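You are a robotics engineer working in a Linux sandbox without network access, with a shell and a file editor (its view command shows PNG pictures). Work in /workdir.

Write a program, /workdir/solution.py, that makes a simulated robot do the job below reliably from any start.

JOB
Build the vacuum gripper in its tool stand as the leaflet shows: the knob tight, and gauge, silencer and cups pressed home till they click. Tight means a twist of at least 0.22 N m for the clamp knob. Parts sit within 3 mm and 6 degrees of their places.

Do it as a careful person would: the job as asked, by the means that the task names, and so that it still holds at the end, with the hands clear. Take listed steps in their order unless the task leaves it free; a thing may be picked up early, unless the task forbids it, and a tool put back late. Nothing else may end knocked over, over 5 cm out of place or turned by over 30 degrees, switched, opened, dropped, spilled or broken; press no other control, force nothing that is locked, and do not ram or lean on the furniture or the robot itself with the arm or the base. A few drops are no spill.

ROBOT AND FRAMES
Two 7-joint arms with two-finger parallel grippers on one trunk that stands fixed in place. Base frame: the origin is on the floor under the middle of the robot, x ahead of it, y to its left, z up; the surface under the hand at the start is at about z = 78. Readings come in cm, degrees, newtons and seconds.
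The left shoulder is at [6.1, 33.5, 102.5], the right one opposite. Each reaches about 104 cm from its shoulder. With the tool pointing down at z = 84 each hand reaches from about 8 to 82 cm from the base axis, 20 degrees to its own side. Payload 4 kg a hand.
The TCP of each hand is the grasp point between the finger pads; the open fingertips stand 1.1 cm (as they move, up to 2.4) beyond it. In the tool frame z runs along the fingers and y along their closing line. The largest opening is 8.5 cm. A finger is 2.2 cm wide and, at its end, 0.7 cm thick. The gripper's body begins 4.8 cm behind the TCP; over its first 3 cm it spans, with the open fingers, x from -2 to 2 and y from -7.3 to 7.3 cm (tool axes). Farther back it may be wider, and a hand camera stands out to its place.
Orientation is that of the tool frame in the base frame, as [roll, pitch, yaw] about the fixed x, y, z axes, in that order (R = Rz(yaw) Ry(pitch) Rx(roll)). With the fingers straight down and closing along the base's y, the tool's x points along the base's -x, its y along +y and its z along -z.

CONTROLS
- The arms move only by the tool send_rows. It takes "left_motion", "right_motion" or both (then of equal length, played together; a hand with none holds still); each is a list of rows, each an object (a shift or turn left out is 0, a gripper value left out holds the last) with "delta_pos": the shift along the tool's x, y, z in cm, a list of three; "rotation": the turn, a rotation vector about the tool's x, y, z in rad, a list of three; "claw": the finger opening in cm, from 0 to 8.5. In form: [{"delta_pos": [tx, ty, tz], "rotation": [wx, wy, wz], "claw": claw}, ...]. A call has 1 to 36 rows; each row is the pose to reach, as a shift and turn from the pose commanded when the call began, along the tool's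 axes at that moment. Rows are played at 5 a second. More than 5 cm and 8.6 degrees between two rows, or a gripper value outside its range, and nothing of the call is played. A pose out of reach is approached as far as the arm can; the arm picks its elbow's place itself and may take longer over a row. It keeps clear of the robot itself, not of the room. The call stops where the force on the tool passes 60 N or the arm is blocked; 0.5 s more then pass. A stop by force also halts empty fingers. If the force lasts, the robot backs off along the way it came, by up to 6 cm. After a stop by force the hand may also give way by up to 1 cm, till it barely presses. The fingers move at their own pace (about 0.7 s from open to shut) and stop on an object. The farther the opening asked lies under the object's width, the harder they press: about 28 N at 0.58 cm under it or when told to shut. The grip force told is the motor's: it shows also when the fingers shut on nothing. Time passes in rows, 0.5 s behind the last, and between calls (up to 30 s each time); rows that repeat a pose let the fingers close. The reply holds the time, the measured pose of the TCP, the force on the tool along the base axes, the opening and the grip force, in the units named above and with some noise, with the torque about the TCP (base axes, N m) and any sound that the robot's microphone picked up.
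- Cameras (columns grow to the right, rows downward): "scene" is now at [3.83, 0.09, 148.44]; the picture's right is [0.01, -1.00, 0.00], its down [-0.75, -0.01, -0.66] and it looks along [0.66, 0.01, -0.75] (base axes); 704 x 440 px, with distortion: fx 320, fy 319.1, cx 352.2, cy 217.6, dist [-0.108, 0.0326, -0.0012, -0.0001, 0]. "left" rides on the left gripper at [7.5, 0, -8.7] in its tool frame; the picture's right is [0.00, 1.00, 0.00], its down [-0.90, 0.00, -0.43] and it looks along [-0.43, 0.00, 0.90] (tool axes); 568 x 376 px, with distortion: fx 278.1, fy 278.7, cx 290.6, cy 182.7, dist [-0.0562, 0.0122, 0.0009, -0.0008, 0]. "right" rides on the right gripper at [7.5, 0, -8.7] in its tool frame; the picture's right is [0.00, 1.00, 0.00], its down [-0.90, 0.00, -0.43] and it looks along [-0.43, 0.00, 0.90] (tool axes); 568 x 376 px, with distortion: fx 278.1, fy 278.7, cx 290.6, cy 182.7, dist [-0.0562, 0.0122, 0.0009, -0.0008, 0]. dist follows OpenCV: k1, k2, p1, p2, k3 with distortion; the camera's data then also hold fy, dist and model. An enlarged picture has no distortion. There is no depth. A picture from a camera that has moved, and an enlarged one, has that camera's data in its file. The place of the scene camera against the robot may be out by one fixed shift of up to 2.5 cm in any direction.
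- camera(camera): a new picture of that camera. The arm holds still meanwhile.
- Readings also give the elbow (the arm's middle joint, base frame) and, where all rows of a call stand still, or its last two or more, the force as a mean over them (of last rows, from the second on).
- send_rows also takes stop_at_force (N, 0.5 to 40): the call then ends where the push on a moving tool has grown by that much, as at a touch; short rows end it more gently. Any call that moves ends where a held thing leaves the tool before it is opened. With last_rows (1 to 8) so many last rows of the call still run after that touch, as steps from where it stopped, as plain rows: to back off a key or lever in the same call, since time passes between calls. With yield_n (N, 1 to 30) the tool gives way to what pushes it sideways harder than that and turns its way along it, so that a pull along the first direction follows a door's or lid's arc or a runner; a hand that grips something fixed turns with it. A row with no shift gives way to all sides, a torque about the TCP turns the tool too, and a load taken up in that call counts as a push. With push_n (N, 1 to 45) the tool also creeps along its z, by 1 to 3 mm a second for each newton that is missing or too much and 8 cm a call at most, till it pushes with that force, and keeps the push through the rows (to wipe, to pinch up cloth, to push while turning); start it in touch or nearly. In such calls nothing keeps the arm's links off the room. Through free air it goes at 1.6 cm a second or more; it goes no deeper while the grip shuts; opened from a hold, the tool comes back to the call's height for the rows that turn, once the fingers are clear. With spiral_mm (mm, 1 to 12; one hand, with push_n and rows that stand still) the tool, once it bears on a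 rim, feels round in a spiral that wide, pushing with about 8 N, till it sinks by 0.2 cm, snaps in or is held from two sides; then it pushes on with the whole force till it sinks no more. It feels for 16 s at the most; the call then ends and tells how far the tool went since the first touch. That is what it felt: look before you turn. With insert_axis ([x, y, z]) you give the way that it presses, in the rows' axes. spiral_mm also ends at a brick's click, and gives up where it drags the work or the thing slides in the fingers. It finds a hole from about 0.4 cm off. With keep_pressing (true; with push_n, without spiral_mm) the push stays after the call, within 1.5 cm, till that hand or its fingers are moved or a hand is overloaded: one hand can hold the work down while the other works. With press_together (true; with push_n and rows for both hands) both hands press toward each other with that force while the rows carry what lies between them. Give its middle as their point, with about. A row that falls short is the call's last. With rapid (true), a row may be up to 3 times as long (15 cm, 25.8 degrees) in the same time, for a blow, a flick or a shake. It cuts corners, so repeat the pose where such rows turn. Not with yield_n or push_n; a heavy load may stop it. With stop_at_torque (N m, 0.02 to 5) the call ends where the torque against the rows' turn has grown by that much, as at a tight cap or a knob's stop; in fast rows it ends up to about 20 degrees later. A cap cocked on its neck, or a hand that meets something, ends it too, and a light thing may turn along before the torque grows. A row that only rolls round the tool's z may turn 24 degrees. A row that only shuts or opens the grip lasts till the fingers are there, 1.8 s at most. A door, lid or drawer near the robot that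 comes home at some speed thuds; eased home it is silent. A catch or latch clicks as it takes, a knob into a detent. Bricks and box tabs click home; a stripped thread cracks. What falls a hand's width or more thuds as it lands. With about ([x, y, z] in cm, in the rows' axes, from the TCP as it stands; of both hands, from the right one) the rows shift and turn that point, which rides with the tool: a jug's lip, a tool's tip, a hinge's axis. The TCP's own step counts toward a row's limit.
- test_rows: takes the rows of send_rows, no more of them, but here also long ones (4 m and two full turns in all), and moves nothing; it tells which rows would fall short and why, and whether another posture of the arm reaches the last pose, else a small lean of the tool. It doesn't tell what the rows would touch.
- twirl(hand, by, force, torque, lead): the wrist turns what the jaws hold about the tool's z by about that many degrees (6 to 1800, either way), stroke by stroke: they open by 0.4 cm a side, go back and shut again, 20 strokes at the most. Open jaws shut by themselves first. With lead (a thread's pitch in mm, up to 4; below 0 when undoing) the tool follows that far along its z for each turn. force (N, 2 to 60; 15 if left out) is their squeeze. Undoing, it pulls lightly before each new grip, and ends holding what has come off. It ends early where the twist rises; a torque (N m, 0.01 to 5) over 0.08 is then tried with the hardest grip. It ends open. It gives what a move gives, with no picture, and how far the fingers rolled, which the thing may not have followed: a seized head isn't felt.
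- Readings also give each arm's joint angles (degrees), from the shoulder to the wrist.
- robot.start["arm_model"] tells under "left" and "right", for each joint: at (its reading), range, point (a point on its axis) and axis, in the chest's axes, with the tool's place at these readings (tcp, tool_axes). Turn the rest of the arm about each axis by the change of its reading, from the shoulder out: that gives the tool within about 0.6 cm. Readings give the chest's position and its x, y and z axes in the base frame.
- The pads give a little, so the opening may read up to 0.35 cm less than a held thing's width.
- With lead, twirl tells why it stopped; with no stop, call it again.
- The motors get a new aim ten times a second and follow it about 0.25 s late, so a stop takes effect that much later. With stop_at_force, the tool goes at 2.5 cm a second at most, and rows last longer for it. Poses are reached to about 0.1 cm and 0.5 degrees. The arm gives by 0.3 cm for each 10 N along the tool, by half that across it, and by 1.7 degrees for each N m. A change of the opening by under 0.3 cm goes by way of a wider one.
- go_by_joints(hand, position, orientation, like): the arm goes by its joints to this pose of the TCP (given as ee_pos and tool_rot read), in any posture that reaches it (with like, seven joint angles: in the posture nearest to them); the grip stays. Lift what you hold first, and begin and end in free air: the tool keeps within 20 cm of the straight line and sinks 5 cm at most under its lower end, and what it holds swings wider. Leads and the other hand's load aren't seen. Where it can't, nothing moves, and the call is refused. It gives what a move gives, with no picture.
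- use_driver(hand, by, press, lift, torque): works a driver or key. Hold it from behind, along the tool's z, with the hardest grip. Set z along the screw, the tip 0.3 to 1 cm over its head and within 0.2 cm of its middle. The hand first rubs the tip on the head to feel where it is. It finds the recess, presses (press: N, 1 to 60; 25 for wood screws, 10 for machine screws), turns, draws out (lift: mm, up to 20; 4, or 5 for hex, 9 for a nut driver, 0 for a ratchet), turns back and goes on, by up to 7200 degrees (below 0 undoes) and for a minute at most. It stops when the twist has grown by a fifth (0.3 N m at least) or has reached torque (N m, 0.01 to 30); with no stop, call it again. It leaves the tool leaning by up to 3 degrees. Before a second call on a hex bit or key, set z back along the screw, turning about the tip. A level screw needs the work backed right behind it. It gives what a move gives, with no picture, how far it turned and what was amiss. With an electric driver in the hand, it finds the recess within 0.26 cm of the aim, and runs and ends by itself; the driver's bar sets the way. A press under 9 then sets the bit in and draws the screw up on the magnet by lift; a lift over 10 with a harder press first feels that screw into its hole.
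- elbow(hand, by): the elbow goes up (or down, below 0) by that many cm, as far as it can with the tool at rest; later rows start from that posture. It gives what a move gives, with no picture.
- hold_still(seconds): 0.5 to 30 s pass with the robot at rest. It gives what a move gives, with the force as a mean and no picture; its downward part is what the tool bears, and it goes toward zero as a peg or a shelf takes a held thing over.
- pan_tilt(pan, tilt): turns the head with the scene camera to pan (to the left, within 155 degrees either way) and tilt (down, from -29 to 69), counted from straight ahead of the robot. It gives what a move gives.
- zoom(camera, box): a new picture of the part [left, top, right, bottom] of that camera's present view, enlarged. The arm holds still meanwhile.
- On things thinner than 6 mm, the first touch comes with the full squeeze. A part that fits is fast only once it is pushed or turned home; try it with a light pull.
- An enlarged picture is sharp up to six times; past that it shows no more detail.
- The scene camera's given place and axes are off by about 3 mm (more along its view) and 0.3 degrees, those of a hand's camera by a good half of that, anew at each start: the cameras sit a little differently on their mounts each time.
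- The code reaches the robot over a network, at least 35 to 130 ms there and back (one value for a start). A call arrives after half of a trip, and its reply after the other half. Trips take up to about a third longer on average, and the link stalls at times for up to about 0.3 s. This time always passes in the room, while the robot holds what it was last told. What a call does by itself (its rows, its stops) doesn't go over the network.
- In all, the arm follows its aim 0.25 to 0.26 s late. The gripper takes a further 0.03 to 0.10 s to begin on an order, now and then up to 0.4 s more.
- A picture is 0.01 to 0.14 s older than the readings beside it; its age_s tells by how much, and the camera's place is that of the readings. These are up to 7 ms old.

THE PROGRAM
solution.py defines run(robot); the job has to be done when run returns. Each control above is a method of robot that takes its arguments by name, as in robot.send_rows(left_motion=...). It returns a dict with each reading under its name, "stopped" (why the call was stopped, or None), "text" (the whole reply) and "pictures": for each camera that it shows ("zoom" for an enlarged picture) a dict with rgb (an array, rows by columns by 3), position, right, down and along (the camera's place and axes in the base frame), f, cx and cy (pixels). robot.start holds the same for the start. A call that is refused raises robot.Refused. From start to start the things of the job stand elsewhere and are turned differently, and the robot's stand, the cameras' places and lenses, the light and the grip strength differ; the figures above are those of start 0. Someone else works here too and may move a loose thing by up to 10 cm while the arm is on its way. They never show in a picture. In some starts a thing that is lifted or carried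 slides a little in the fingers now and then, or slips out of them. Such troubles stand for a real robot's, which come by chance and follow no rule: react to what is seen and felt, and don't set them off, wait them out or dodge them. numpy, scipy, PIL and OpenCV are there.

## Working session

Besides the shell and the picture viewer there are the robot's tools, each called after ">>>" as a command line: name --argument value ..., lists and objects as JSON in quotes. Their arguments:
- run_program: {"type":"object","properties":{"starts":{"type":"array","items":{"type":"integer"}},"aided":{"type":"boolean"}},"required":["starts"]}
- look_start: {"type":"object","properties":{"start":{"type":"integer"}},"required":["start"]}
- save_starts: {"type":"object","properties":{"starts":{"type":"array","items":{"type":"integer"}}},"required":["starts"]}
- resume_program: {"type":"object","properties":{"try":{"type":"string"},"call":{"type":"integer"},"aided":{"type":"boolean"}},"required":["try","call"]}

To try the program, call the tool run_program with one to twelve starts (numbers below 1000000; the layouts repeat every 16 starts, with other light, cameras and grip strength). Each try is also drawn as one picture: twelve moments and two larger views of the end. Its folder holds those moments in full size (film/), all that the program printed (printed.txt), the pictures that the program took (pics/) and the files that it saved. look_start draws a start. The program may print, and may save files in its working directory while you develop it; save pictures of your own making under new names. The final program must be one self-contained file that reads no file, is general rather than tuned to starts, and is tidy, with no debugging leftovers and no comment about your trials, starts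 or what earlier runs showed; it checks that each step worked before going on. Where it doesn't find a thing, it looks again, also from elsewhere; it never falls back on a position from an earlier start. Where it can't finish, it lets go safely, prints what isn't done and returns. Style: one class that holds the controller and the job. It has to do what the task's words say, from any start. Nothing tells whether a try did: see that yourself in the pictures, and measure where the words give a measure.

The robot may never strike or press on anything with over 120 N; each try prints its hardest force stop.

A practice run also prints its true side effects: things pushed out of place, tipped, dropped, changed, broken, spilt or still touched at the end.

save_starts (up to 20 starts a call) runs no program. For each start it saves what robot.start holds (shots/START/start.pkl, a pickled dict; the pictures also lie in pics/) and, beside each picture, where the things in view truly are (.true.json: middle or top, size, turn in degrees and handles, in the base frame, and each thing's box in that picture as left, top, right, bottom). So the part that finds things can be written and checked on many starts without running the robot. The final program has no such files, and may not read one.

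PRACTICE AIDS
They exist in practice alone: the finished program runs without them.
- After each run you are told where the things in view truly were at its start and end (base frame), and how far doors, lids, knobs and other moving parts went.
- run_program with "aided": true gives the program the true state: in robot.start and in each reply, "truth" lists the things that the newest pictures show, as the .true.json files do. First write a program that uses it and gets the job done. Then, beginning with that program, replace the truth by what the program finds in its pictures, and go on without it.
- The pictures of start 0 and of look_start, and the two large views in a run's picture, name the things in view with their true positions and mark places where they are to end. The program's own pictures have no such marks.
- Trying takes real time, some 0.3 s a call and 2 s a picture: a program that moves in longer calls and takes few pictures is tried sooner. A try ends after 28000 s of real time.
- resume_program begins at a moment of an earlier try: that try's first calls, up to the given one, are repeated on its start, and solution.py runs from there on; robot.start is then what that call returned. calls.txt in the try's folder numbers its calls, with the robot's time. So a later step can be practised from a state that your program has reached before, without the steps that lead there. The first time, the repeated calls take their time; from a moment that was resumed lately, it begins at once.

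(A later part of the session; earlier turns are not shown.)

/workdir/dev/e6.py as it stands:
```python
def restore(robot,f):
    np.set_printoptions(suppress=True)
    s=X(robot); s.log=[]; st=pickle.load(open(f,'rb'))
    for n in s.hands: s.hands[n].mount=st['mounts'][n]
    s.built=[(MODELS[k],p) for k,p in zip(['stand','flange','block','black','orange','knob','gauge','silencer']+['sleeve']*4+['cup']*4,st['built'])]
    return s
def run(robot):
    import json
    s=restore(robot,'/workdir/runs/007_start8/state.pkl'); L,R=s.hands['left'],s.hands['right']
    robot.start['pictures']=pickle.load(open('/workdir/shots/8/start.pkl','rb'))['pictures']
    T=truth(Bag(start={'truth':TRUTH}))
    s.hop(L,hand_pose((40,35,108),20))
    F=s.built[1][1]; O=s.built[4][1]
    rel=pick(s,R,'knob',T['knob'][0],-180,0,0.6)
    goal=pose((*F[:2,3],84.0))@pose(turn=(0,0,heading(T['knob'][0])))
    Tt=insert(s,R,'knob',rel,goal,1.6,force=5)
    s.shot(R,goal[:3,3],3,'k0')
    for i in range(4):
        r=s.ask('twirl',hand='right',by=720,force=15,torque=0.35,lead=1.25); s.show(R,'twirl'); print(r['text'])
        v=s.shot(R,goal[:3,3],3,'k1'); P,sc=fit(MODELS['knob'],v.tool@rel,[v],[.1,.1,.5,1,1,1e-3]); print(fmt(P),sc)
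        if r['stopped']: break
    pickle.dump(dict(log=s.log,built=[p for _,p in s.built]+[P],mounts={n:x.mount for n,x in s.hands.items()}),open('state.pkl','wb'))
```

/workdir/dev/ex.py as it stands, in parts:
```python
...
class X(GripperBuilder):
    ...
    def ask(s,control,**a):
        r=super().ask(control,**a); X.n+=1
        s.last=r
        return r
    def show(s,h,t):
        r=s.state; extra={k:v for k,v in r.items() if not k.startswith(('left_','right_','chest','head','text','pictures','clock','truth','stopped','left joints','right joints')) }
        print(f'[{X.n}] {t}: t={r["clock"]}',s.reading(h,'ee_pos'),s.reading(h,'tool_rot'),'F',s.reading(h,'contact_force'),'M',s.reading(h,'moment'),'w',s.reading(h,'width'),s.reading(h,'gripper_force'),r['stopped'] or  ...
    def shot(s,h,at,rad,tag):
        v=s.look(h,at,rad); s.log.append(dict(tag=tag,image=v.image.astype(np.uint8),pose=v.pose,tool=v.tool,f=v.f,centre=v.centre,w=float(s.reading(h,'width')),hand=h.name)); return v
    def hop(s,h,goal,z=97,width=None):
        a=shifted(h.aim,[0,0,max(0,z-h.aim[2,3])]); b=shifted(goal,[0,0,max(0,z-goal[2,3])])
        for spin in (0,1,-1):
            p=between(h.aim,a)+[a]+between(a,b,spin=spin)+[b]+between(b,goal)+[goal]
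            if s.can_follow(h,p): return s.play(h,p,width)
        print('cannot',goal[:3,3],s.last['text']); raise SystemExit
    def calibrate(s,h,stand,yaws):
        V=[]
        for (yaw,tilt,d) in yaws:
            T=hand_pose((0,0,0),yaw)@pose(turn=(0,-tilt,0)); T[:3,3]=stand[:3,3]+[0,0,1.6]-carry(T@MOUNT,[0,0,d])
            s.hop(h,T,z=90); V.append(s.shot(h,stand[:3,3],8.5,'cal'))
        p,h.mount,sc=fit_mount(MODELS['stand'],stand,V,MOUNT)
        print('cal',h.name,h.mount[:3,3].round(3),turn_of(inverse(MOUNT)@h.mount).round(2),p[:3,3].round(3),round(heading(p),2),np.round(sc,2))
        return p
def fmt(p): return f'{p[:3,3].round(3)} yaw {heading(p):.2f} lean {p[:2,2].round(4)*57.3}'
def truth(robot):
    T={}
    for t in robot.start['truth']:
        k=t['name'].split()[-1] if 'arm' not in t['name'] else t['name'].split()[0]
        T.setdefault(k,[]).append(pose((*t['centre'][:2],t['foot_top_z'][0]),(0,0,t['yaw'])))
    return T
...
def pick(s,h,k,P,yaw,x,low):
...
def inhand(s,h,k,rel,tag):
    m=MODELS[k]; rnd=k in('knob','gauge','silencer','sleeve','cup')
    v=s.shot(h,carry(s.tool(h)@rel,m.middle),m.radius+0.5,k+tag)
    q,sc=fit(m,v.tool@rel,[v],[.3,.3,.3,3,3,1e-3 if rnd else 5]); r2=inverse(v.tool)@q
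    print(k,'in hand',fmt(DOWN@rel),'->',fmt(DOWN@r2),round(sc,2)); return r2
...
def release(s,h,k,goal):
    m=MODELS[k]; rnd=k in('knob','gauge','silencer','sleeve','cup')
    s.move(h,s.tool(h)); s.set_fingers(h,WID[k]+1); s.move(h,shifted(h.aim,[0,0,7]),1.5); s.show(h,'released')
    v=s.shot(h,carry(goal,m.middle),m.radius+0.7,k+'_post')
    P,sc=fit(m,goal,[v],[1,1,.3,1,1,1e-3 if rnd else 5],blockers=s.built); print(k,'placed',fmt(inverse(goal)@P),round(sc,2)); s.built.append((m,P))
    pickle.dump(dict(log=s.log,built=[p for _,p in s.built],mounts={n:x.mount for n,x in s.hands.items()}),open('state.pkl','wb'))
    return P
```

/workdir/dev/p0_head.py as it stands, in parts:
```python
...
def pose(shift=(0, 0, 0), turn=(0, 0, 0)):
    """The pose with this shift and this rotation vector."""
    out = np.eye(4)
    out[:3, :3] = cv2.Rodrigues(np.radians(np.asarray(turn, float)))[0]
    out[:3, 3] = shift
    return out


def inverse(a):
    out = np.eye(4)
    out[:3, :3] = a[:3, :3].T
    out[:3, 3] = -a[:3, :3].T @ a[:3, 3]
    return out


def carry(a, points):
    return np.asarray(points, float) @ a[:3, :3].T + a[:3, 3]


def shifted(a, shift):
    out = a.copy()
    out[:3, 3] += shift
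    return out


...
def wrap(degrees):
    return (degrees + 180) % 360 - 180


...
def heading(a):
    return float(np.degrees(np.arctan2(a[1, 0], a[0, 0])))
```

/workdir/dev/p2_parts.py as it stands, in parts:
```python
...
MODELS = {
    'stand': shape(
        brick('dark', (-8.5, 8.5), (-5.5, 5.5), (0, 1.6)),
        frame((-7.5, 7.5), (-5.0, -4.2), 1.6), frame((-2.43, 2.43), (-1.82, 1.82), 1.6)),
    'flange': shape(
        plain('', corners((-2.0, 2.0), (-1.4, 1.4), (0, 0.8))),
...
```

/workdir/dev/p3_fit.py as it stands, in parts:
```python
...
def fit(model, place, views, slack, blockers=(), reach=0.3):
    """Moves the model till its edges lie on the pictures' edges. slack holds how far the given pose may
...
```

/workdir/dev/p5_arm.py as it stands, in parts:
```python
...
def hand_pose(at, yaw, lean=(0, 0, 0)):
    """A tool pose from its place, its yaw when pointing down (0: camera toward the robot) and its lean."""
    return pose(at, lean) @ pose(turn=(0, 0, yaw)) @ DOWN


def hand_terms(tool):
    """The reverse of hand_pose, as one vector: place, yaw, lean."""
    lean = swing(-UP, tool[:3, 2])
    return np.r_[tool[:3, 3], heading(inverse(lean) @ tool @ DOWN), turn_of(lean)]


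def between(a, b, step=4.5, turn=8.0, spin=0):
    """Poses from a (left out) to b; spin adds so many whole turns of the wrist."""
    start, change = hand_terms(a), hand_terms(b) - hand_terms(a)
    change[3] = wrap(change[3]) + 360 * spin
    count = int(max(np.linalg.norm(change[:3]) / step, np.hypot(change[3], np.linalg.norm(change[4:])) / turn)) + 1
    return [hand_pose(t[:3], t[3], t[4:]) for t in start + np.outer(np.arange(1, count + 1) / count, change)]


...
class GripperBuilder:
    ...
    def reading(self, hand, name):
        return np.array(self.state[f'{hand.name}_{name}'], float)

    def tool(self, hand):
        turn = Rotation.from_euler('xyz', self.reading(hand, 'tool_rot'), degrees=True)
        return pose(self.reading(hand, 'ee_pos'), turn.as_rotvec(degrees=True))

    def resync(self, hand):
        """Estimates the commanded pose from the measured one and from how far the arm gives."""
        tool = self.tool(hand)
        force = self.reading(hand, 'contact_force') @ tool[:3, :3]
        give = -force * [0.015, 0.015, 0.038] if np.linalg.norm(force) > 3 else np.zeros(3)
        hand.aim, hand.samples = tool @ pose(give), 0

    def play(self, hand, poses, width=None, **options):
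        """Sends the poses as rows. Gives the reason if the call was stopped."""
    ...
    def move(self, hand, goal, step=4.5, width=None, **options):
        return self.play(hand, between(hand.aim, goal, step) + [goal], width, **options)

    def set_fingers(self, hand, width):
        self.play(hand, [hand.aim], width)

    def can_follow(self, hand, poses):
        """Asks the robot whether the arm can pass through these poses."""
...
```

```bash
cd /workdir/dev; python3 - <<'E'
s=open('e6.py').read()
s=s.replace("""    np.set_printoptions(suppress=True)
    s=X(robot);""","""    np.set_printoptions(suppress=True)
    st0=pickle.load(open('/workdir/shots/8/start.pkl','rb'))
    print(list(robot.start))
    for k in st0:
        if k not in robot.start or k=='pictures': robot.start[k]=st0[k]
    s=X(robot);""").replace("""    robot.start['pictures']=pickle.load(open('/workdir/shots/8/start.pkl','rb'))['pictures']
""","").replace("TRUTH","json.load(open('/workdir/shots/8/pics/000_scene.true.json'))['things']")
open('e6.py','w').write(s)
E
cat p0_head.py p1_shapes.py p2_parts.py p3_fit.py p5_arm.py ex.py e6.py > ../solution.py
```

```text
(no output)
```

>>> resume_program --try "007_start8" --call 99 --aided true

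```text
start 8: the program ran to its end; ended at 166 s after 5 calls; force stops 0; side effects: none; picture: runs/008_start8/film.png
truly, at the start (base frame, cm): tool stand middle [58.9, 1.6, 78.8], turned 25.0 degrees; tool flange middle [54.8, 17.3, 81.8], turned -90.0 degrees; ejector block middle [55.1, 29.8, 79.9], turned -110.0 degrees; black cross arm middle [68.3, 26.5, 80.5], turned -90.0 degrees; orange cross arm middle [61.6, 26.5, 80.5], turned -90.0 degrees; spacer sleeve middle [62.2, -29.3, 79.3], turned -149.0 degrees; spacer sleeve middle [48.2, -10.0, 78.9], turned -51.0 degrees; spacer sleeve middle [50.6, -42.1, 79.3], turned 91.0 degrees; spacer sleeve middle [60.9, -34.3, 79.3], turned 98.0 degrees; clamp knob middle [74.5, 3.7, 79.0], turned 176.0 degrees; vacuum gauge middle [67.0, -22.4, 80.4], turned 103.0 degrees; bronze silencer middle [57.1, -29.2, 80.5], turned 103.0 degrees; suction cup middle [64.3, -12.4, 79.3], turned 128.0 degrees; suction cup middle [78.5, -20.0, 79.3], turned -42.0 degrees; suction cup middle [66.1, -34.8, 79.7], turned -127.0 degrees; suction cup middle [71.2, -29.2, 79.7], turned 101.0 degrees
truly, at the end (base frame, cm): tool stand middle [58.9, 1.6, 78.8], turned 25.0 degrees; tool flange middle [58.9, 1.6, 82.2], turned -155.0 degrees; ejector block middle [58.9, 1.6, 81.7], turned 26.0 degrees; black cross arm middle [65.3, -0.3, 81.3], turned 85.0 degrees; orange cross arm middle [61.6, 26.5, 80.5], turned -90.0 degrees; spacer sleeve middle [62.2, -29.3, 79.3], turned -149.0 degrees; spacer sleeve middle [48.2, -10.0, 78.9], turned -51.0 degrees; spacer sleeve middle [50.6, -42.1, 79.3], turned 91.0 degrees; spacer sleeve middle [60.9, -34.3, 79.3], turned 98.0 degrees; clamp knob middle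 [74.5, 3.7, 79.0], turned 176.0 degrees; vacuum gauge middle [67.0, -22.4, 80.4], turned 103.0 degrees; bronze silencer middle [57.1, -29.2, 80.5], turned 103.0 degrees; suction cup middle [64.3, -12.4, 79.3], turned 128.0 degrees; suction cup middle [78.5, -20.0, 79.3], turned -42.0 degrees; suction cup middle [66.1, -34.8, 79.7], turned -127.0 degrees; suction cup middle [71.2, -29.2, 79.7], turned 101.0 degrees
['stopped', 'text', 'clock', 'left_ee_pos', 'left_tool_rot', 'left_contact_force', 'left_moment', 'left_width', 'left_gripper_force', 'left_joint angles', 'left_elbow', 'right_ee_pos', 'right_tool_rot', 'right_contact_force', 'right_moment', 'right_width', 'right_gripper_force', 'right_joint angles', 'right_elbow', "left joints allow a turn about the tool's z of", 'chest position', 'chest axes', 'head pan, tilt', 'truth', 'pictures', 'arm_model']
cannot [74.5         3.7        86.91810012] right hand would fall short: row 3, 4, 5, 6, 7, 8, 9, 10, 11, 19, 20, 21, 22, 23, 24, 25, 26, 27, 28, 29, 30 (row 3: joint 6, 7 at its end (1 is at the shoulder); short by 0.8 cm and 7.0 degrees; no clear posture reaches the last pose from here; it does with the tool turned by [21.0, -21.0, 0.0] degrees about the base axes)
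```

View /workdir/runs/008_start8/film.png

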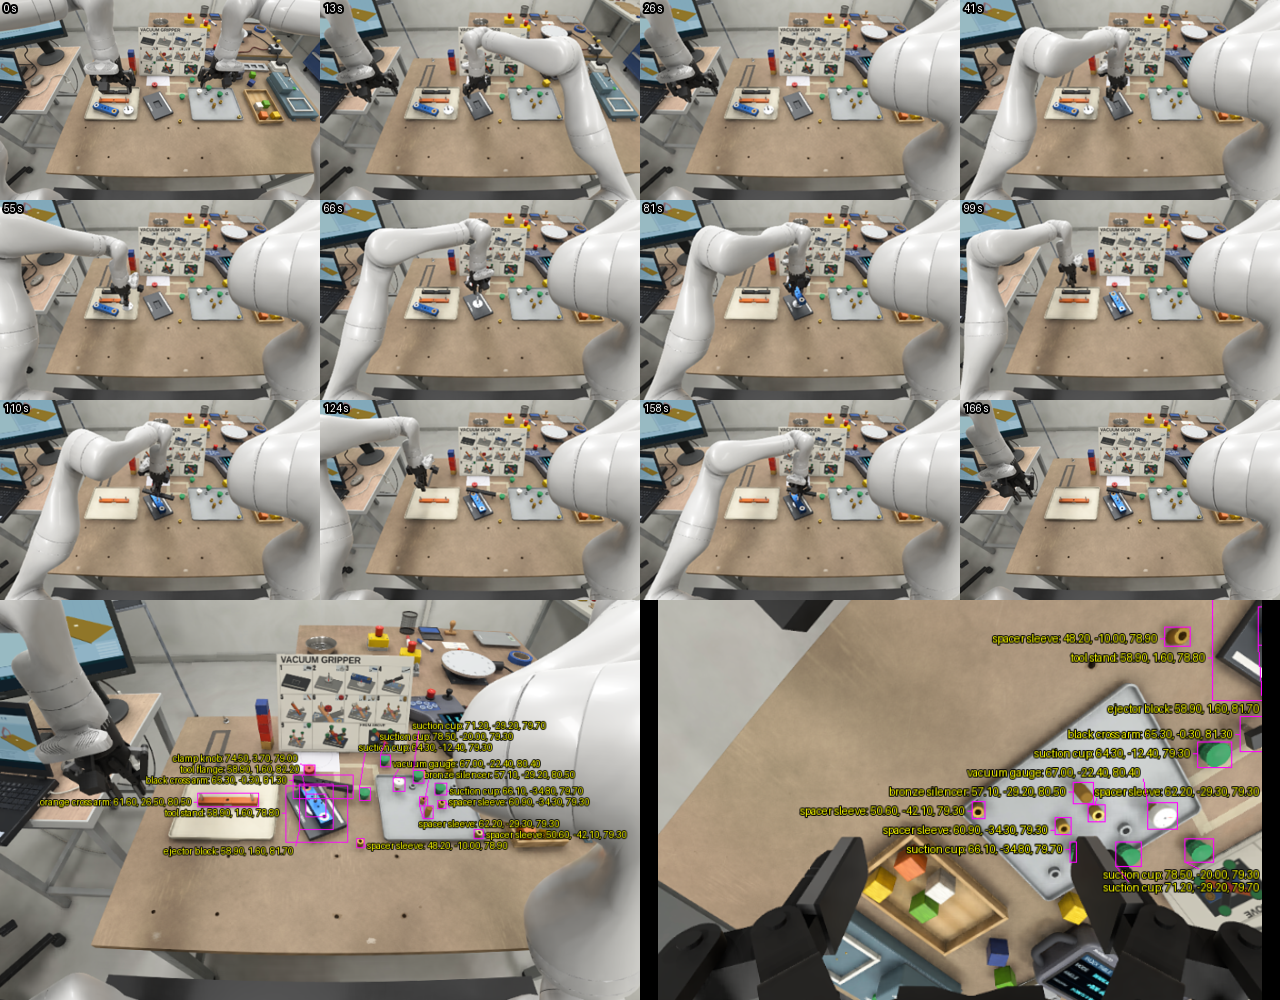

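```bash
cd /workdir; paste <(cut -c1-40 runs/007_start8/calls.txt) <(cut -c1-40 runs/008_start8/calls.txt) | awk 'NR<4 || NR%4==0 || (NR>58 && NR<68)'; ls runs/008_start8
```

```text
1 0.1 s test_rows	1 0.1 s test_rows
2 2.8 s send_rows	2 2.8 s send_rows
3 2.8 s test_rows	3 2.8 s test_rows
4 5.6 s send_rows	4 5.6 s send_rows
8 9.0 s zoom	8 9.0 s zoom
12 13.2 s test_rows	12 13.1 s test_rows
16 19.2 s send_rows	16 19.2 s send_rows
20 25.9 s test_rows	20 25.9 s test_rows
24 32.6 s send_rows	24 32.5 s send_rows
28 36.7 s zoom	28 36.6 s zoom
32 40.9 s test_rows	32 40.8 s test_rows
36 49.5 s send_rows	36 49.2 s send_rows
40 53.7 s send_rows	40 53.4 s send_rows
44 59.6 s zoom	44 59.2 s zoom
48 64.8 s send_rows	48 64.3 s send_rows
52 70.3 s send_rows	52 69.9 s send_rows
56 74.4 s send_rows	56 73.9 s send_rows
59 81.5 s send_rows	59 81.0 s send_rows
60 81.6 s zoom	60 81.1 s zoom
61 82.8 s send_rows	61 82.3 s send_rows
62 87.7 s send_rows	62 83.6 s send_rows
63 104.9 s send_rows	63 89.7 s send_rows
64 105.8 s send_rows	64 90.7 s send_rows
65 107.2 s send_rows	65 91.6 s send_rows
66 109.0 s send_rows	66 93.4 s send_rows
67 109.0 s zoom	67 93.4 s zoom
68 109.2 s test_rows	68 93.6 s test_rows
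72 117.2 s send_rows	72 101.5 s send_rows
76 126.3 s send_rows	76 110.5 s send_rows
80 131.9 s send_rows	80 114.3 s send_rows
84 134.9 s test_rows	84 117.2 s test_rows
88 144.3 s send_rows	88 126.6 s send_rows
92 151.8 s send_rows	92 134.1 s send_rows
96 173.9 s send_rows	96 157.9 s send_rows
100 178.5 s zoom	100 162.3 s test_rows
	104 166.2 s test_rows
calls.txt
film
film.png
printed.txt
solution.py
```

```bash
cd /workdir
python3 - <<'E'
import json,numpy as np,pickle
for n in range(16):
    T=json.load(open(f'shots/{n}/pics/000_scene.true.json'))['things']
    out=[]
    for t in T:
        c=np.array(t['centre']); d=[np.hypot(c[0]-6.1,c[1]-s*33.5) for s in (1,-1)]
        k=t['name'].split()[-1] if 'arm' not in t['name'] else t['name'].split()[0]
        if k=='stand': out.append(f"STAND {c[:2]} yaw{t['yaw']:.0f} L{d[0]:.0f} R{d[1]:.0f} |")
        elif min(d)>70: out.append(f"{k}{c[:2]} y{t['yaw']:.0f} {min(d):.0f}")
    print(n,len(T),' '.join(out))
E
```

```text
0 16 STAND [67.  -2.2] yaw-86 L71 R68 | flange[77.9  8.4] y-88 76 knob[79.  -9.3] y74 77
1 16 STAND [56.6 -2.3] yaw-94 L62 R59 | sleeve[ 74.1 -13. ] y124 71
2 16 STAND [66.3  8. ] yaw-90 L65 R73 | black[81.1 28.3] y-75 75 sleeve[77.  15.9] y-114 73 silencer[80.7 -0.7] y-61 81 cup[77.3  9.2] y109 75
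3 16 STAND [64.4 -2.7] yaw-99 L69 R66 | flange[84.1 25.9] y-23 78
4 16 STAND [66.5 -3. ] yaw9 L71 R68 | flange[83.4 17. ] y1 79 sleeve[ 75.9 -26.6] y-65 70 cup[79.8 -6.3] y101 79 cup[ 77.3 -16.9] y117 73
5 16 STAND [61.3 -2.5] yaw-91 L66 R63 | black[75.2  8.7] y-124 73 knob[ 76.7 -22.5] y15 71 cup[71.2 -3.1] y131 72
6 16 STAND [62.9  2.7] yaw-89 L65 R67 | black[77.9 32.8] y110 72 knob[72.3  5.5] y89 72 cup[ 76.2 -18.6] y-43 72 cup[77.1 -3.7] y159 77
7 16 STAND [64.7 -1.7] yaw-103 L68 R67 | flange[77.4 13.6] y61 74 sleeve[ 75.7 -21.8] y-89 71 sleeve[ 77.8 -13.1] y176 75 silencer[76.1 -2.1] y108 77
8 16 STAND [58.9  1.6] yaw25 L62 R63 | knob[74.5  3.7] y176 75 cup[ 78.5 -20. ] y-42 74
9 16 STAND [69.7  9.8] yaw88 L68 R77 | flange[80.1 31.1] y21 74 sleeve[79.8  6.1] y-121 79 knob[81.7 -4.7] y-9 81 gauge[ 75.7 -24.7] y-94 70
10 16 STAND [69.   6.4] yaw98 L68 R74 | sleeve[ 76.3 -26.3] y150 71
11 16 STAND [56.3  6.8] yaw74 L57 R64 | knob[76.5 -2. ] y-177 77
12 16 STAND [68.  10.3] yaw87 L66 R76 | black[83.  36.1] y120 77 sleeve[72.4 -7.9] y-25 71 cup[77.3  0.7] y-3 78 cup[ 74.5 -14.6] y-95 71
13 16 STAND [61.8  6. ] yaw-92 L62 R68 | flange[74.4 13. ] y92 71 cup[77.7  0.7] y112 79
14 16 STAND [59.  10.9] yaw46 L58 R69 |
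15 16 STAND [62.1 -0.4] yaw-92 L65 R65 | orange[77.3 27.6] y-78 71 knob[71.7  5.2] y136 71
```

```bash
cd /workdir/dev; cat > e7.py <<'E'
def insert(s,h,k,rel,goal,start,force=8,tol=0.3):
    T=goal@inverse(rel)
    s.hop(h,shifted(T,[0,0,start+1.5]),z=95); rel=inhand(s,h,k,rel,'_hover'); T=goal@inverse(rel)
    s.move(h,shifted(T,[0,0,start+0.3]),1); print('  err',(s.tool(h)[:3,3]-T[:3,3]).round(2))
    for i in range(4):
        T2=T.copy(); 
        if i: T2[:2,3]=h.aim[:2,3]
        st=s.move(h,shifted(T2,[0,0,-0.5]),0.3,stop_at_force=force); s.show(h,'insert'); print('  err',(s.tool(h)[:3,3]-T[:3,3]).round(2))
        if s.tool(h)[2,3]-T[2,3]<tol: break
        s.play(h,[h.aim]*4,push_n=8); s.show(h,'push'); print('  err',(s.tool(h)[:3,3]-T[:3,3]).round(2))
        if s.tool(h)[2,3]-T[2,3]<tol: break
        s.play(h,[h.aim]*3,push_n=10,spiral_mm=3); s.show(h,'spiral'); print('  err',(s.tool(h)[:3,3]-T[:3,3]).round(2))
        if s.tool(h)[2,3]-T[2,3]<tol: break
    return T,rel
def creep(s,h,T,fmax,step=0.1):
    for i in range(25):
        s.play(h,[shifted(h.aim,[0,0,-step])]*3); s.show(h,'  creep'); print('     dz',(s.tool(h)[2,3]-T[2,3]).round(2))
        if s.reading(h,'contact_force')[2]>fmax: break
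def run(robot):
    np.set_printoptions(suppress=True)
    s=X(robot); s.log=[]; T=truth(robot); L,R=s.hands['left'],s.hands['right']
    s.hop(L,hand_pose((40,35,108),20))
    stand=s.calibrate(R,T['stand'][0],[(0,15,28),(-60,0,19),(-150,0,19),(-240,0,19),(-240,-15,30)])
    s.hop(R,hand_pose((40,-35,108),-40))
    stand=s.calibrate(L,T['stand'][0],[(0,15,28),(60,0,19),(150,0,19),(240,0,19),(240,-15,30)])
    stand[2,3]=78
    s.built=[(MODELS['stand'],stand)]
    def near(goal,P):
        return goal@pose(turn=(0,0,180 if abs(wrap(heading(goal)-heading(P)))>90 else 0))
    def lev(P,z,like):
        if abs(wrap(heading(P)-heading(like)))>90: P=P@pose(turn=(0,0,180))
        return pose((*P[:2,3],z),(0,0,heading(P)))
    def yawfor(P,goal):
        ok=lambda a: 20<a%360<290
        return next(y for y in (180,0) if ok(heading(P)+y) and ok(heading(goal)+y))
    g0=stand@pose((0,0,0.8)); P=T['flange'][0]; goal=near(g0,P)
    rel=pick(s,L,'flange',P,yawfor(P,goal),0,2.8); insert(s,L,'flange',rel,goal,0.8); F=lev(release(s,L,'flange',goal),78.8,g0)
    P=T['block'][0]; goal=F@pose((0,0,1.4))
    rel=pick(s,L,'block',P,yawfor(P,goal),0,0.5); insert(s,L,'block',rel,goal,5.4); B=lev(release(s,L,'block',goal),80.2,goal)
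    g0=B@pose((0,0,2.4),(0,0,45)); P=T['black'][0]; goal=near(g0,P)
    rel=pick(s,L,'black',P,yawfor(P,goal),0,0.15); insert(s,L,'black',rel,goal,3.0); K=lev(release(s,L,'black',goal),82.6,g0)
    g0=K@pose((0,0,0),(0,0,90)); P=T['orange'][0]; goal=near(g0,P)
    rel=pick(s,L,'orange',P,yawfor(P,goal),-2.9,0.25); insert(s,L,'orange',rel,goal,3.0); O=lev(release(s,L,'orange',goal),82.6,g0)
    s.hop(L,hand_pose((40,35,108),20))
    def save(): pickle.dump(dict(log=s.log,built=[p for _,p in s.built],mounts={n:x.mount for n,x in s.hands.items()}),open('state.pkl','wb'))
    print('KNOB')
    P=T['knob'][0]; rel=pick(s,R,'knob',P,-90,0,0.6)
    goal=pose((*F[:2,3],84.0))@pose(turn=(0,0,heading(P)))
    Tt,rel=insert(s,R,'knob',rel,goal,1.6,force=5,tol=3)
    s.shot(R,goal[:3,3],3,'k0')
    for i in range(5):
        r=s.ask('twirl',hand='right',by=720,force=15,torque=0.35,lead=1.25); s.show(R,'twirl'); print(r['text'][:600])
        v=s.shot(R,goal[:3,3],3,'k1'); P,sc=fit(MODELS['knob'],v.tool@rel,[v],[.1,.1,.5,1,1,1e-3]); print(fmt(P),sc)
        if r['stopped']: break
    s.resync(R); s.set_fingers(R,4.6); s.move(R,shifted(R.aim,[0,0,7])); save()
    for k,x,low in (('gauge',-5.6,2.7),('silencer',5.6,2.0)):
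        print(k.upper())
        P=T[k][0]; rel=pick(s,R,k,P,-90,0,low)
        goal=pose(carry(B,[x,0,1.4]),(0,0,heading(P)))
        Tt,rel=insert(s,R,k,rel,goal,1.0,force=3,tol=0.8); creep(s,R,Tt,25)
        s.move(R,s.tool(R))
        for i in range(3): s.play(R,[shifted(R.aim,[0,0,0.1])]*3); s.show(R,'  pull')
        s.move(R,shifted(R.aim,[0,0,-0.3])); release(s,R,k,goal)
    sites=[carry(A,[x,0,1.4]) for A in (K,O) for x in (-7.2,7.2)]; sites.sort(key=lambda p:p[0])
    for i,P in enumerate(sorted(T['sleeve'],key=lambda p:p[0,3])[:2]):
        print('SLEEVE'); rel=pick(s,R,'sleeve',P,-90,0,0.4); goal=pose(sites[i],(0,0,heading(P)))
        insert(s,R,'sleeve',rel,goal,2.8); release(s,R,'sleeve',goal)
    cups=[pose((*t['centre'][:2],t['foot_top_z'][0])) for t in robot.start['truth'] if 'cup' in t['name'] and t['tilt']<2]
    for i,P in enumerate(sorted(cups,key=lambda p:p[0,3])[:2]):
        print('CUP'); rel=pick(s,R,'cup',P,-90,0,0.8); goal=pose(sites[i]+[0,0,1.8],(0,0,heading(P)))
        Tt,rel=insert(s,R,'cup',rel,goal,1.0,force=3,tol=0.8); creep(s,R,Tt,25)
        s.move(R,s.tool(R))
        for i in range(3): s.play(R,[shifted(R.aim,[0,0,0.1])]*3); s.show(R,'  pull')
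        s.move(R,shifted(R.aim,[0,0,-0.3])); release(s,R,'cup',goal)
E
sed -i 's/def hop(s,h,goal,z=97/def hop(s,h,goal,z=95/' ex.py
cat p0_head.py p1_shapes.py p2_parts.py p3_fit.py p5_arm.py ex.py e7.py > ../solution.py; python3 -c "
import json
for t in json.load(open('/workdir/shots/1/pics/000_scene.true.json'))['things']: print(t['name'],t['centre'],t['yaw'],t['tilt'])"
```

```text
tool stand [56.6, -2.3, 78.8] -94.0 0
tool flange [68.8, 9.2, 81.4] -174.0 0
ejector block [47.6, 22.7, 79.9] -79.0 0
black cross arm [44.3, 11.1, 80.1] 179.0 0
orange cross arm [59.9, 23.5, 80.5] 134.0 0
spacer sleeve [66.2, -1.6, 78.9] 42.0 0
spacer sleeve [74.1, -13.0, 78.9] 124.0 0
spacer sleeve [47.9, -30.9, 79.3] -60.0 0
spacer sleeve [45.3, -41.7, 79.3] -151.0 0
clamp knob [41.3, -12.9, 78.9] -74.0 0
vacuum gauge [63.2, -31.8, 80.4] -24.0 0
bronze silencer [67.2, -5.7, 80.1] -106.0 0
suction cup [46.8, 5.3, 79.3] -162.0 0
suction cup [57.5, -32.5, 79.7] -8.0 0
suction cup [65.9, -15.4, 79.5] -48.0 9
suction cup [48.7, -22.7, 79.7] -87.0 0
```

>>> run_program --starts '[1]' --aided true

```text
start 1: the program ran to its end; ended at 206 s after 114 calls; force stops 0; side effects: none; picture: runs/009_start1/film.png
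truly, at the start (base frame, cm): tool stand middle [56.6, -2.3, 78.8], turned -94.0 degrees; tool flange middle [68.8, 9.2, 81.4], turned -174.0 degrees; ejector block middle [47.6, 22.7, 79.9], turned -79.0 degrees; black cross arm middle [44.3, 11.1, 80.1], turned 179.0 degrees; orange cross arm middle [59.9, 23.5, 80.5], turned 134.0 degrees; spacer sleeve middle [66.2, -1.6, 78.9], turned 42.0 degrees; spacer sleeve middle [74.1, -13.0, 78.9], turned 124.0 degrees; spacer sleeve middle [47.9, -30.9, 79.3], turned -60.0 degrees; spacer sleeve middle [45.3, -41.7, 79.3], turned -151.0 degrees; clamp knob middle [41.3, -12.9, 78.9], turned -74.0 degrees; vacuum gauge middle [63.2, -31.8, 80.4], turned -24.0 degrees; bronze silencer middle [67.2, -5.7, 80.1], turned -106.0 degrees; suction cup middle [46.8, 5.3, 79.3], turned -162.0 degrees; suction cup middle [57.5, -32.5, 79.7], turned -8.0 degrees; suction cup middle [65.9, -15.4, 79.5], turned -48.0 degrees; suction cup middle [48.7, -22.7, 79.7], turned -87.0 degrees
truly, at the end (base frame, cm): tool stand middle [56.6, -2.3, 78.8], turned -94.0 degrees; tool flange middle [56.6, -2.4, 82.2], turned -94.0 degrees; ejector block middle [56.6, -2.4, 81.7], turned -95.0 degrees; black cross arm middle [44.3, 11.0, 80.1], turned 179.0 degrees; orange cross arm middle [56.6, -2.3, 84.7], turned -139.0 degrees; spacer sleeve middle [66.2, -1.6, 78.9], turned 42.0 degrees; spacer sleeve middle [74.1, -13.0, 78.9], turned 124.0 degrees; spacer sleeve middle [47.9, -30.9, 79.3], turned -60.0 degrees; spacer sleeve middle [45.3, -41.7, 79.3], turned -151.0 degrees; clamp knob middle [41.3, -12.9, 78.9], turned -74.0 degrees; vacuum gauge middle [63.2, -31.8, 80.4], turned -24.0 degrees; bronze silencer middle [67.2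, -5.7, 80.1], turned -106.0 degrees; suction cup middle [46.8, 5.3, 79.3], turned -162.0 degrees; suction cup middle [57.5, -32.5, 79.7], turned -8.0 degrees; suction cup middle [65.9, -15.4, 79.5], turned -48.0 degrees; suction cup middle [48.7, -22.7, 79.7], turned -87.0 degrees
-3.3  88.  ] [-178.9   -1.1  -50.3] F [ 3.  -0.2  7.9] M [ 0.06 -0.05  0.  ] w 0.02 21.2  {'the left tool went since the first touch': [0.09, -0.4, 0.0]}
  err [-0.28 -0.83  1.77]
[87] insert: t=168.2 [56.45 -3.33 88.  ] [-179.1   -0.9  -50.3] F [-0.4 -0.1  0.8] M [0.   0.   0.04] w 0.02 20.6 stopped in row 4 (left hand): the force on the tool changed by as much as was asked; the commanded pose now lies on the row's line, as far along as the tool got 
  err [-0.3  -0.86  1.77]
[88] push: t=169.6 [56.58 -3.41 87.97] [-179.    -1.1  -50.2] F [-2.3  0.4  8.6] M [0.06 0.03 0.03] w 0.02 21.4  
  err [-0.17 -0.94  1.74]
[89] spiral: t=173.2 [56.35 -3.5  87.39] [-178.8   -0.4  -50.1] F [-1.5  0.1  0.8] M [0.01 0.03 0.04] w 0.02 21.1 stopped in row 3 (left hand): it sank and bears again, or is held from two sides; the commanded pose is now the measured one {'the left tool went since the first touch': [-0.22, -0.1, -0.59]}
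  err [-0.4  -1.03  1.16]
[92] released: t=177.2 [56.47 -3.54 94.37] [-178.9   -0.5  -50.1] F [ 0.2  0.  -0.2] M [ 0.   -0.03 -0.01] w 3.2 0.0  
black placed [ 0.06  -0.03  -0.041] yaw 0.15 lean [0.12033 0.01719] 0.06
orange seen [59.792 23.381 78.374] yaw 134.92 lean [-0.00573  0.     ] 0.9
[98] down: t=183.4 [61.82 21.4  81.01] [-179.9    0.   -45.1] F [ 0.3 -0.3  0.1] M [-0.01  0.01 -0.01] w 3.4 0.1  
[99] shut: t=184.5 [61.82 21.4  81.04] [-179.9    0.   -45.1] F [-0.8 -0.6  1.3] M [ 0.01  0.02 -0.01] w 2.2 26.1  
[100] lift: t=186.1 [61.88 21.32 84.01] [-179.9    0.   -45.1] F [ 0.4 -0.4 -1.6] M [-0.02 -0.07 -0.03] w 2.2 25.5  
orange in hand [ 2.834  0.043 -2.666] yaw 0.02 lean [ 0.00573 -0.09741] -> [ 2.762 -0.014 -2.523] yaw 0.13 lean [-0.56727  0.09168] 0.9
  err [ 0.02 -0.03  3.25]
[105] insert: t=195.5 [58.71 -0.53 85.26] [179.7  -0.2  40.5] F [0.3 0.2 0. ] M [ 0.04 -0.01  0.03] w 2.2 25.7 stopped in row 14 (left hand): the force on the tool changed by as much as was asked; the commanded pose now lies on the row's line, as far along as the tool got 
  err [0.01 0.02 0.11]
[108] released: t=199.3 [58.74 -0.61 92.27] [179.7  -0.3  40.5] F [-0.1 -0.5  0.3] M [-0.03  0.    0.  ] w 3.23 0.1  
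orange placed [ 0.016 -0.003 -0.048] yaw -0.34 lean [-0.63603 -0.08022] 0.89
KNOB
cannot [ 41.3        -12.9         86.91810012] right hand would fall short: row 4, 5, 6, 7, 8, 9, 10, 11, 12, 13, 26, 27, 28, 29, 30 (row 4: joint 6, 7 at its end (1 is at the shoulder); short by 0.8 cm and 12.0 degrees; another posture of the arm reaches the last pose)
```

```bash
cd /workdir; sed -n 1,62p runs/009_start1/printed.txt | cut -c1-200
```

```text
cal right [ 7.535 -0.085 -8.796] [ 0.11  0.03 -0.03] [56.623 -2.325 77.905] -93.92 [0.89 0.87 0.98 0.93 0.89]
cal left [ 7.499 -0.181 -8.838] [-0.11 -0.15 -0.1 ] [56.62  -2.327 77.998] -94.17 [0.9  0.9  0.94 0.98 0.93]
flange seen [68.766  9.218 77.787] yaw -174.40 lean [-0.00573  0.02865] 0.93
[39] down: t=51.7 [68.76  9.28 82.95] [-180.    -0.1    5.5] F [ 0.6 -0.4 -0.6] M [-0.02 -0.02  0.  ] w 2.84 0.1  
[40] shut: t=52.9 [68.76  9.27 82.97] [-180.    -0.2    5.5] F [ 0.   0.5 -0.5] M [-0.02 -0.03  0.01] w 0.8 25.4  
[41] lift: t=54.6 [68.82  9.29 85.98] [-180.    -0.1    5.5] F [-0.7  0.  -0.9] M [0.02 0.04 0.02] w 0.8 25.8  
flange in hand [ 0.017  0.053 -5.183] yaw 0.10 lean [-0.20055 -0.02865] -> [-0.021 -0.006 -5.014] yaw 0.26 lean [0.4584  0.03438] 0.93
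  err [-0.01 -0.03  1.1 ]
[46] insert: t=62.5 [56.69 -2.38 83.74] [-179.9    0.2   85.5] F [-1.3  1.2  5.5] M [0.08 0.   0.02] w 0.8 25.6  
  err [ 0.06 -0.07 -0.07]
[49] released: t=66.3 [56.8  -2.37 90.7 ] [-179.9    0.2   85.4] F [-0.3  0.8  0.9] M [-0.01 -0.04 -0.01] w 1.78 0.0  
flange placed [ 0.038  0.066 -0.115] yaw -0.11 lean [ 0.25785 -0.06876] 1.0
block seen [47.613 22.665 78.44 ] yaw -79.57 lean [ 0.01146 -0.05157] 0.99
[55] down: t=75.8 [47.57 22.64 81.24] [179.9   0.  -79.4] F [-0.3  0.5 -0.4] M [ 0.03 -0.04 -0.01] w 4.61 0.1  
[56] shut: t=76.8 [47.59 22.65 81.26] [179.9   0.  -79.4] F [-0.4 -0.4  0.4] M [-0.14 -0.01  0.02] w 3.42 26.3  
[57] lift: t=78.4 [47.63 22.63 84.33] [179.9   0.  -79.4] F [ 0.3 -0.2 -3. ] M [-0.01  0.01  0.02] w 3.42 25.4  
block in hand [ 0.01 -0.03 -2.82] yaw 179.83 lean [-0.0573   0.09741] -> [ 0.033 -0.027 -2.821] yaw 179.82 lean [-0.48132  0.34953] 0.92
  err [-0.04  0.05  5.72]
[62] insert: t=88.4 [56.66 -2.41 83.05] [-180.    -0.3  -94. ] F [-1.1  0.9  4.2] M [ 0.18  0.07 -0.01] w 3.42 25.5  
  err [-0.01 -0.03  0.03]
[65] released: t=92.6 [56.68 -2.37 89.72] [179.6  -0.4 -94. ] F [-0.7 -1.   0.5] M [-0.02 -0.01 -0.03] w 4.32 0.0  
block placed [ 0.03  -0.04   0.046] yaw 0.05 lean [ 0.33807 -0.01719] 0.98
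black seen [44.37  11.121 78.055] yaw 178.55 lean [-0.00573  0.     ] 0.94
[71] down: t=100.0 [44.32 11.12 81.71] [179.9   0.2  -1.3] F [-0.1  0.6  0.7] M [0.03 0.   0.  ] w 3.4 0.1 stopped in row 5 (left hand): the force on the tool changed by as much as was asked; the comm
[72] shut: t=101.2 [44.31 11.13 81.69] [179.9   0.2  -1.3] F [-0.1 -0.8 -0.5] M [ 0.   -0.01  0.  ] w 0.02 20.8  
[73] lift: t=102.4 [44.39 11.21 83.58] [179.8   0.   -1.8] F [-0.2  1.5 -0.3] M [ 0.01 -0.02  0.03] w 0.02 21.7  
black in hand [-0.073  0.001 -3.634] yaw -0.15 lean [0.20628 0.09741] -> [ 0.103  0.008 -3.636] yaw 1.47 lean [0.29796 0.48705] 0.12
  err [-0.02 -0.01  3.33]
[78] insert: t=109.4 [56.77 -2.52 87.97] [179.5   0.4 -50.7] F [0.8 0.5 0.9] M [ 0.    0.06 -0.02] w 0.02 21.5 stopped in row 9 (left hand): the force on the tool changed by as much as was asked; the 
  err [ 0.02 -0.05  1.74]
[79] push: t=110.8 [56.79 -2.54 87.95] [179.6   0.2 -50.7] F [-2.6  1.7  8.3] M [0.05 0.07 0.  ] w 0.02 15.9  
  err [ 0.04 -0.07  1.72]
[80] spiral: t=127.6 [56.42 -2.64 87.96] [-180.     0.   -50.6] F [0.7 3.6 7.8] M [ 0.09 -0.04 -0.01] w 0.02 20.6  {'the left tool went since the first touch': [-0.37, -0.12, 0.01]}
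  err [-0.33 -0.17  1.73]
[81] insert: t=129.0 [56.4  -2.66 87.97] [-179.9   -0.1  -50.6] F [-0.6 -0.1  0.7] M [-0.04  0.02 -0.02] w 0.02 21.0 stopped in row 4 (left hand): the force on the tool changed by as much as was asked
  err [-0.35 -0.19  1.74]
[82] push: t=130.4 [56.4  -2.66 87.96] [-179.8   -0.3  -50.6] F [-2.8  2.   8.5] M [ 0.05  0.05 -0.01] w 0.02 21.1  
  err [-0.35 -0.19  1.73]
[83] spiral: t=147.2 [56.14 -2.93 88.05] [-179.4   -0.4  -50.3] F [2.7 4.  7.8] M [ 0.11 -0.08 -0.03] w 0.02 21.1  {'the left tool went since the first touch': [-0.27, -0.27, 0.06]}
  err [-0.61 -0.46  1.82]
[84] insert: t=148.7 [56.37 -2.89 88.  ] [-179.2   -0.5  -50.4] F [-1.2  0.   0.8] M [ 0.01 -0.02 -0.02] w 0.02 21.0 stopped in row 4 (left hand): the force on the tool changed by as much as was asked
  err [-0.38 -0.42  1.77]
[85] push: t=150.1 [56.39 -2.89 88.  ] [-179.1   -0.8  -50.3] F [-2.4  2.1  8.9] M [0.09 0.06 0.  ] w 0.02 20.8  
  err [-0.36 -0.42  1.77]
[86] spiral: t=166.9 [56.47 -3.3  88.  ] [-178.9   -1.1  -50.3] F [ 3.  -0.2  7.9] M [ 0.06 -0.05  0.  ] w 0.02 21.2  {'the left tool went since the first touch': [0.09, -0.4, 0.0]}
  err [-0.28 -0.83  1.77]
[87] insert: t=168.2 [56.45 -3.33 88.  ] [-179.1   -0.9  -50.3] F [-0.4 -0.1  0.8] M [0.   0.   0.04] w 0.02 20.6 stopped in row 4 (left hand): the force on the tool changed by as much as was asked; t
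  err [-0.3  -0.86  1.77]
[88] push: t=169.6 [56.58 -3.41 87.97] [-179.    -1.1  -50.2] F [-2.3  0.4  8.6] M [0.06 0.03 0.03] w 0.02 21.4  
  err [-0.17 -0.94  1.74]
[89] spiral: t=173.2 [56.35 -3.5  87.39] [-178.8   -0.4  -50.1] F [-1.5  0.1  0.8] M [0.01 0.03 0.04] w 0.02 21.1 stopped in row 3 (left hand): it sank and bears again, or is held from two sides; the 
  err [-0.4  -1.03  1.16]
[92] released: t=177.2 [56.47 -3.54 94.37] [-178.9   -0.5  -50.1] F [ 0.2  0.  -0.2] M [ 0.   -0.03 -0.01] w 3.2 0.0  
black placed [ 0.06  -0.03  -0.041] yaw 0.15 lean [0.12033 0.01719] 0.06
orange seen [59.792 23.381 78.374] yaw 134.92 lean [-0.00573  0.     ] 0.9
[98] down: t=183.4 [61.82 21.4  81.01] [-179.9    0.   -45.1] F [ 0.3 -0.3  0.1] M [-0.01  0.01 -0.01] w 3.4 0.1  
[99] shut: t=184.5 [61.82 21.4  81.04] [-179.9    0.   -45.1] F [-0.8 -0.6  1.3] M [ 0.01  0.02 -0.01] w 2.2 26.1  
[100] lift: t=186.1 [61.88 21.32 84.01] [-179.9    0.   -45.1] F [ 0.4 -0.4 -1.6] M [-0.02 -0.07 -0.03] w 2.2 25.5  
orange in hand [ 2.834  0.043 -2.666] yaw 0.02 lean [ 0.00573 -0.09741] -> [ 2.762 -0.014 -2.523] yaw 0.13 lean [-0.56727  0.09168] 0.9
  err [ 0.02 -0.03  3.25]
[105] insert: t=195.5 [58.71 -0.53 85.26] [179.7  -0.2  40.5] F [0.3 0.2 0. ] M [ 0.04 -0.01  0.03] w 2.2 25.7 stopped in row 14 (left hand): the force on the tool changed by as much as was asked; the
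  err [0.01 0.02 0.11]
```

View /workdir/runs/009_start1/film.png

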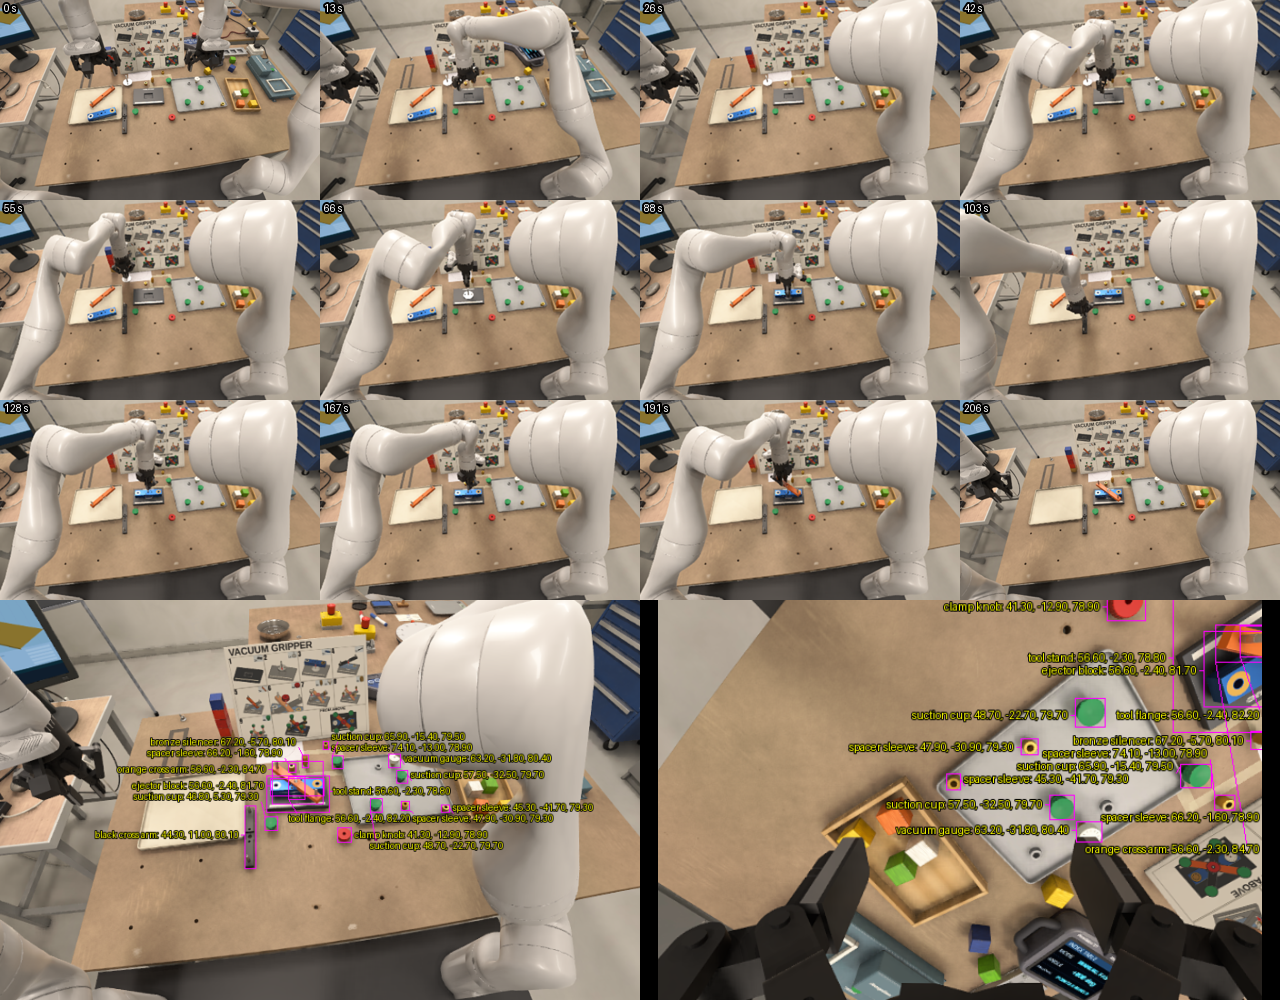

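```bash
cd /workdir/dev; cat > e8.py <<'E'
def run(robot):
    np.set_printoptions(suppress=True)
    s=X(robot); s.log=[]; L,R=s.hands['left'],s.hands['right']
    def j(h,t): print(t,s.reading(h,'ee_pos').round(0),round(hand_terms(s.tool(h))[3]),'J',s.reading(h,'joint angles').round(0),'E',s.reading(h,'elbow').round(0),'t',s.state['clock'])
    def go(h,at,yaw,lean=(0,0,0)):
        for spin in (0,1,-1):
            p=between(h.aim,hand_pose(at,yaw,lean),spin=spin); p+=[p[-1]]
            if s.can_follow(h,p): s.play(h,p); j(h,'ok'); return
            if spin==0: print('  no',at,yaw,s.last['text'][-260:])
    print({k:v for k,v in robot.start['arm_model']['right'].items()})
    j(R,'start'); go(L,(40,45,108),40)
    for at,yaw in [((45,-15,106),0),((52,2,97),-60),((60,0,97),-150),((57,-6,97),-240),((57,-16,106),-240),((40,-35,108),-40),((41,-13,95),-90)]: go(R,at,yaw)
    r=s.ask('elbow',hand='right',by=20); j(R,'elbow up'); print(r['text'][:200])
    for at,yaw in [((41,-13,95),-90),((30,0,90),-90),((35,15,90),-90),((50,22,90),-180),((50,-45,90),-180),((41,-45,90),-90),((70,-20,90),-150),((70,-20,90),-330),((50,-20,90),-330),((50,-20,90),-30),((35,-50,100),-120),((60,0,92),-120)]: go(R,at,yaw)
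    r=s.ask('elbow',hand='right',by=-5); j(R,'elbow down')
    go(R,(50,0,92),-120); go(R,(50,-30,92),-120);go(R,(50,0,92),-120)
E
cat p0_head.py p1_shapes.py p2_parts.py p3_fit.py p5_arm.py ex.py e8.py > ../solution.py
```

```text
(no output)
```

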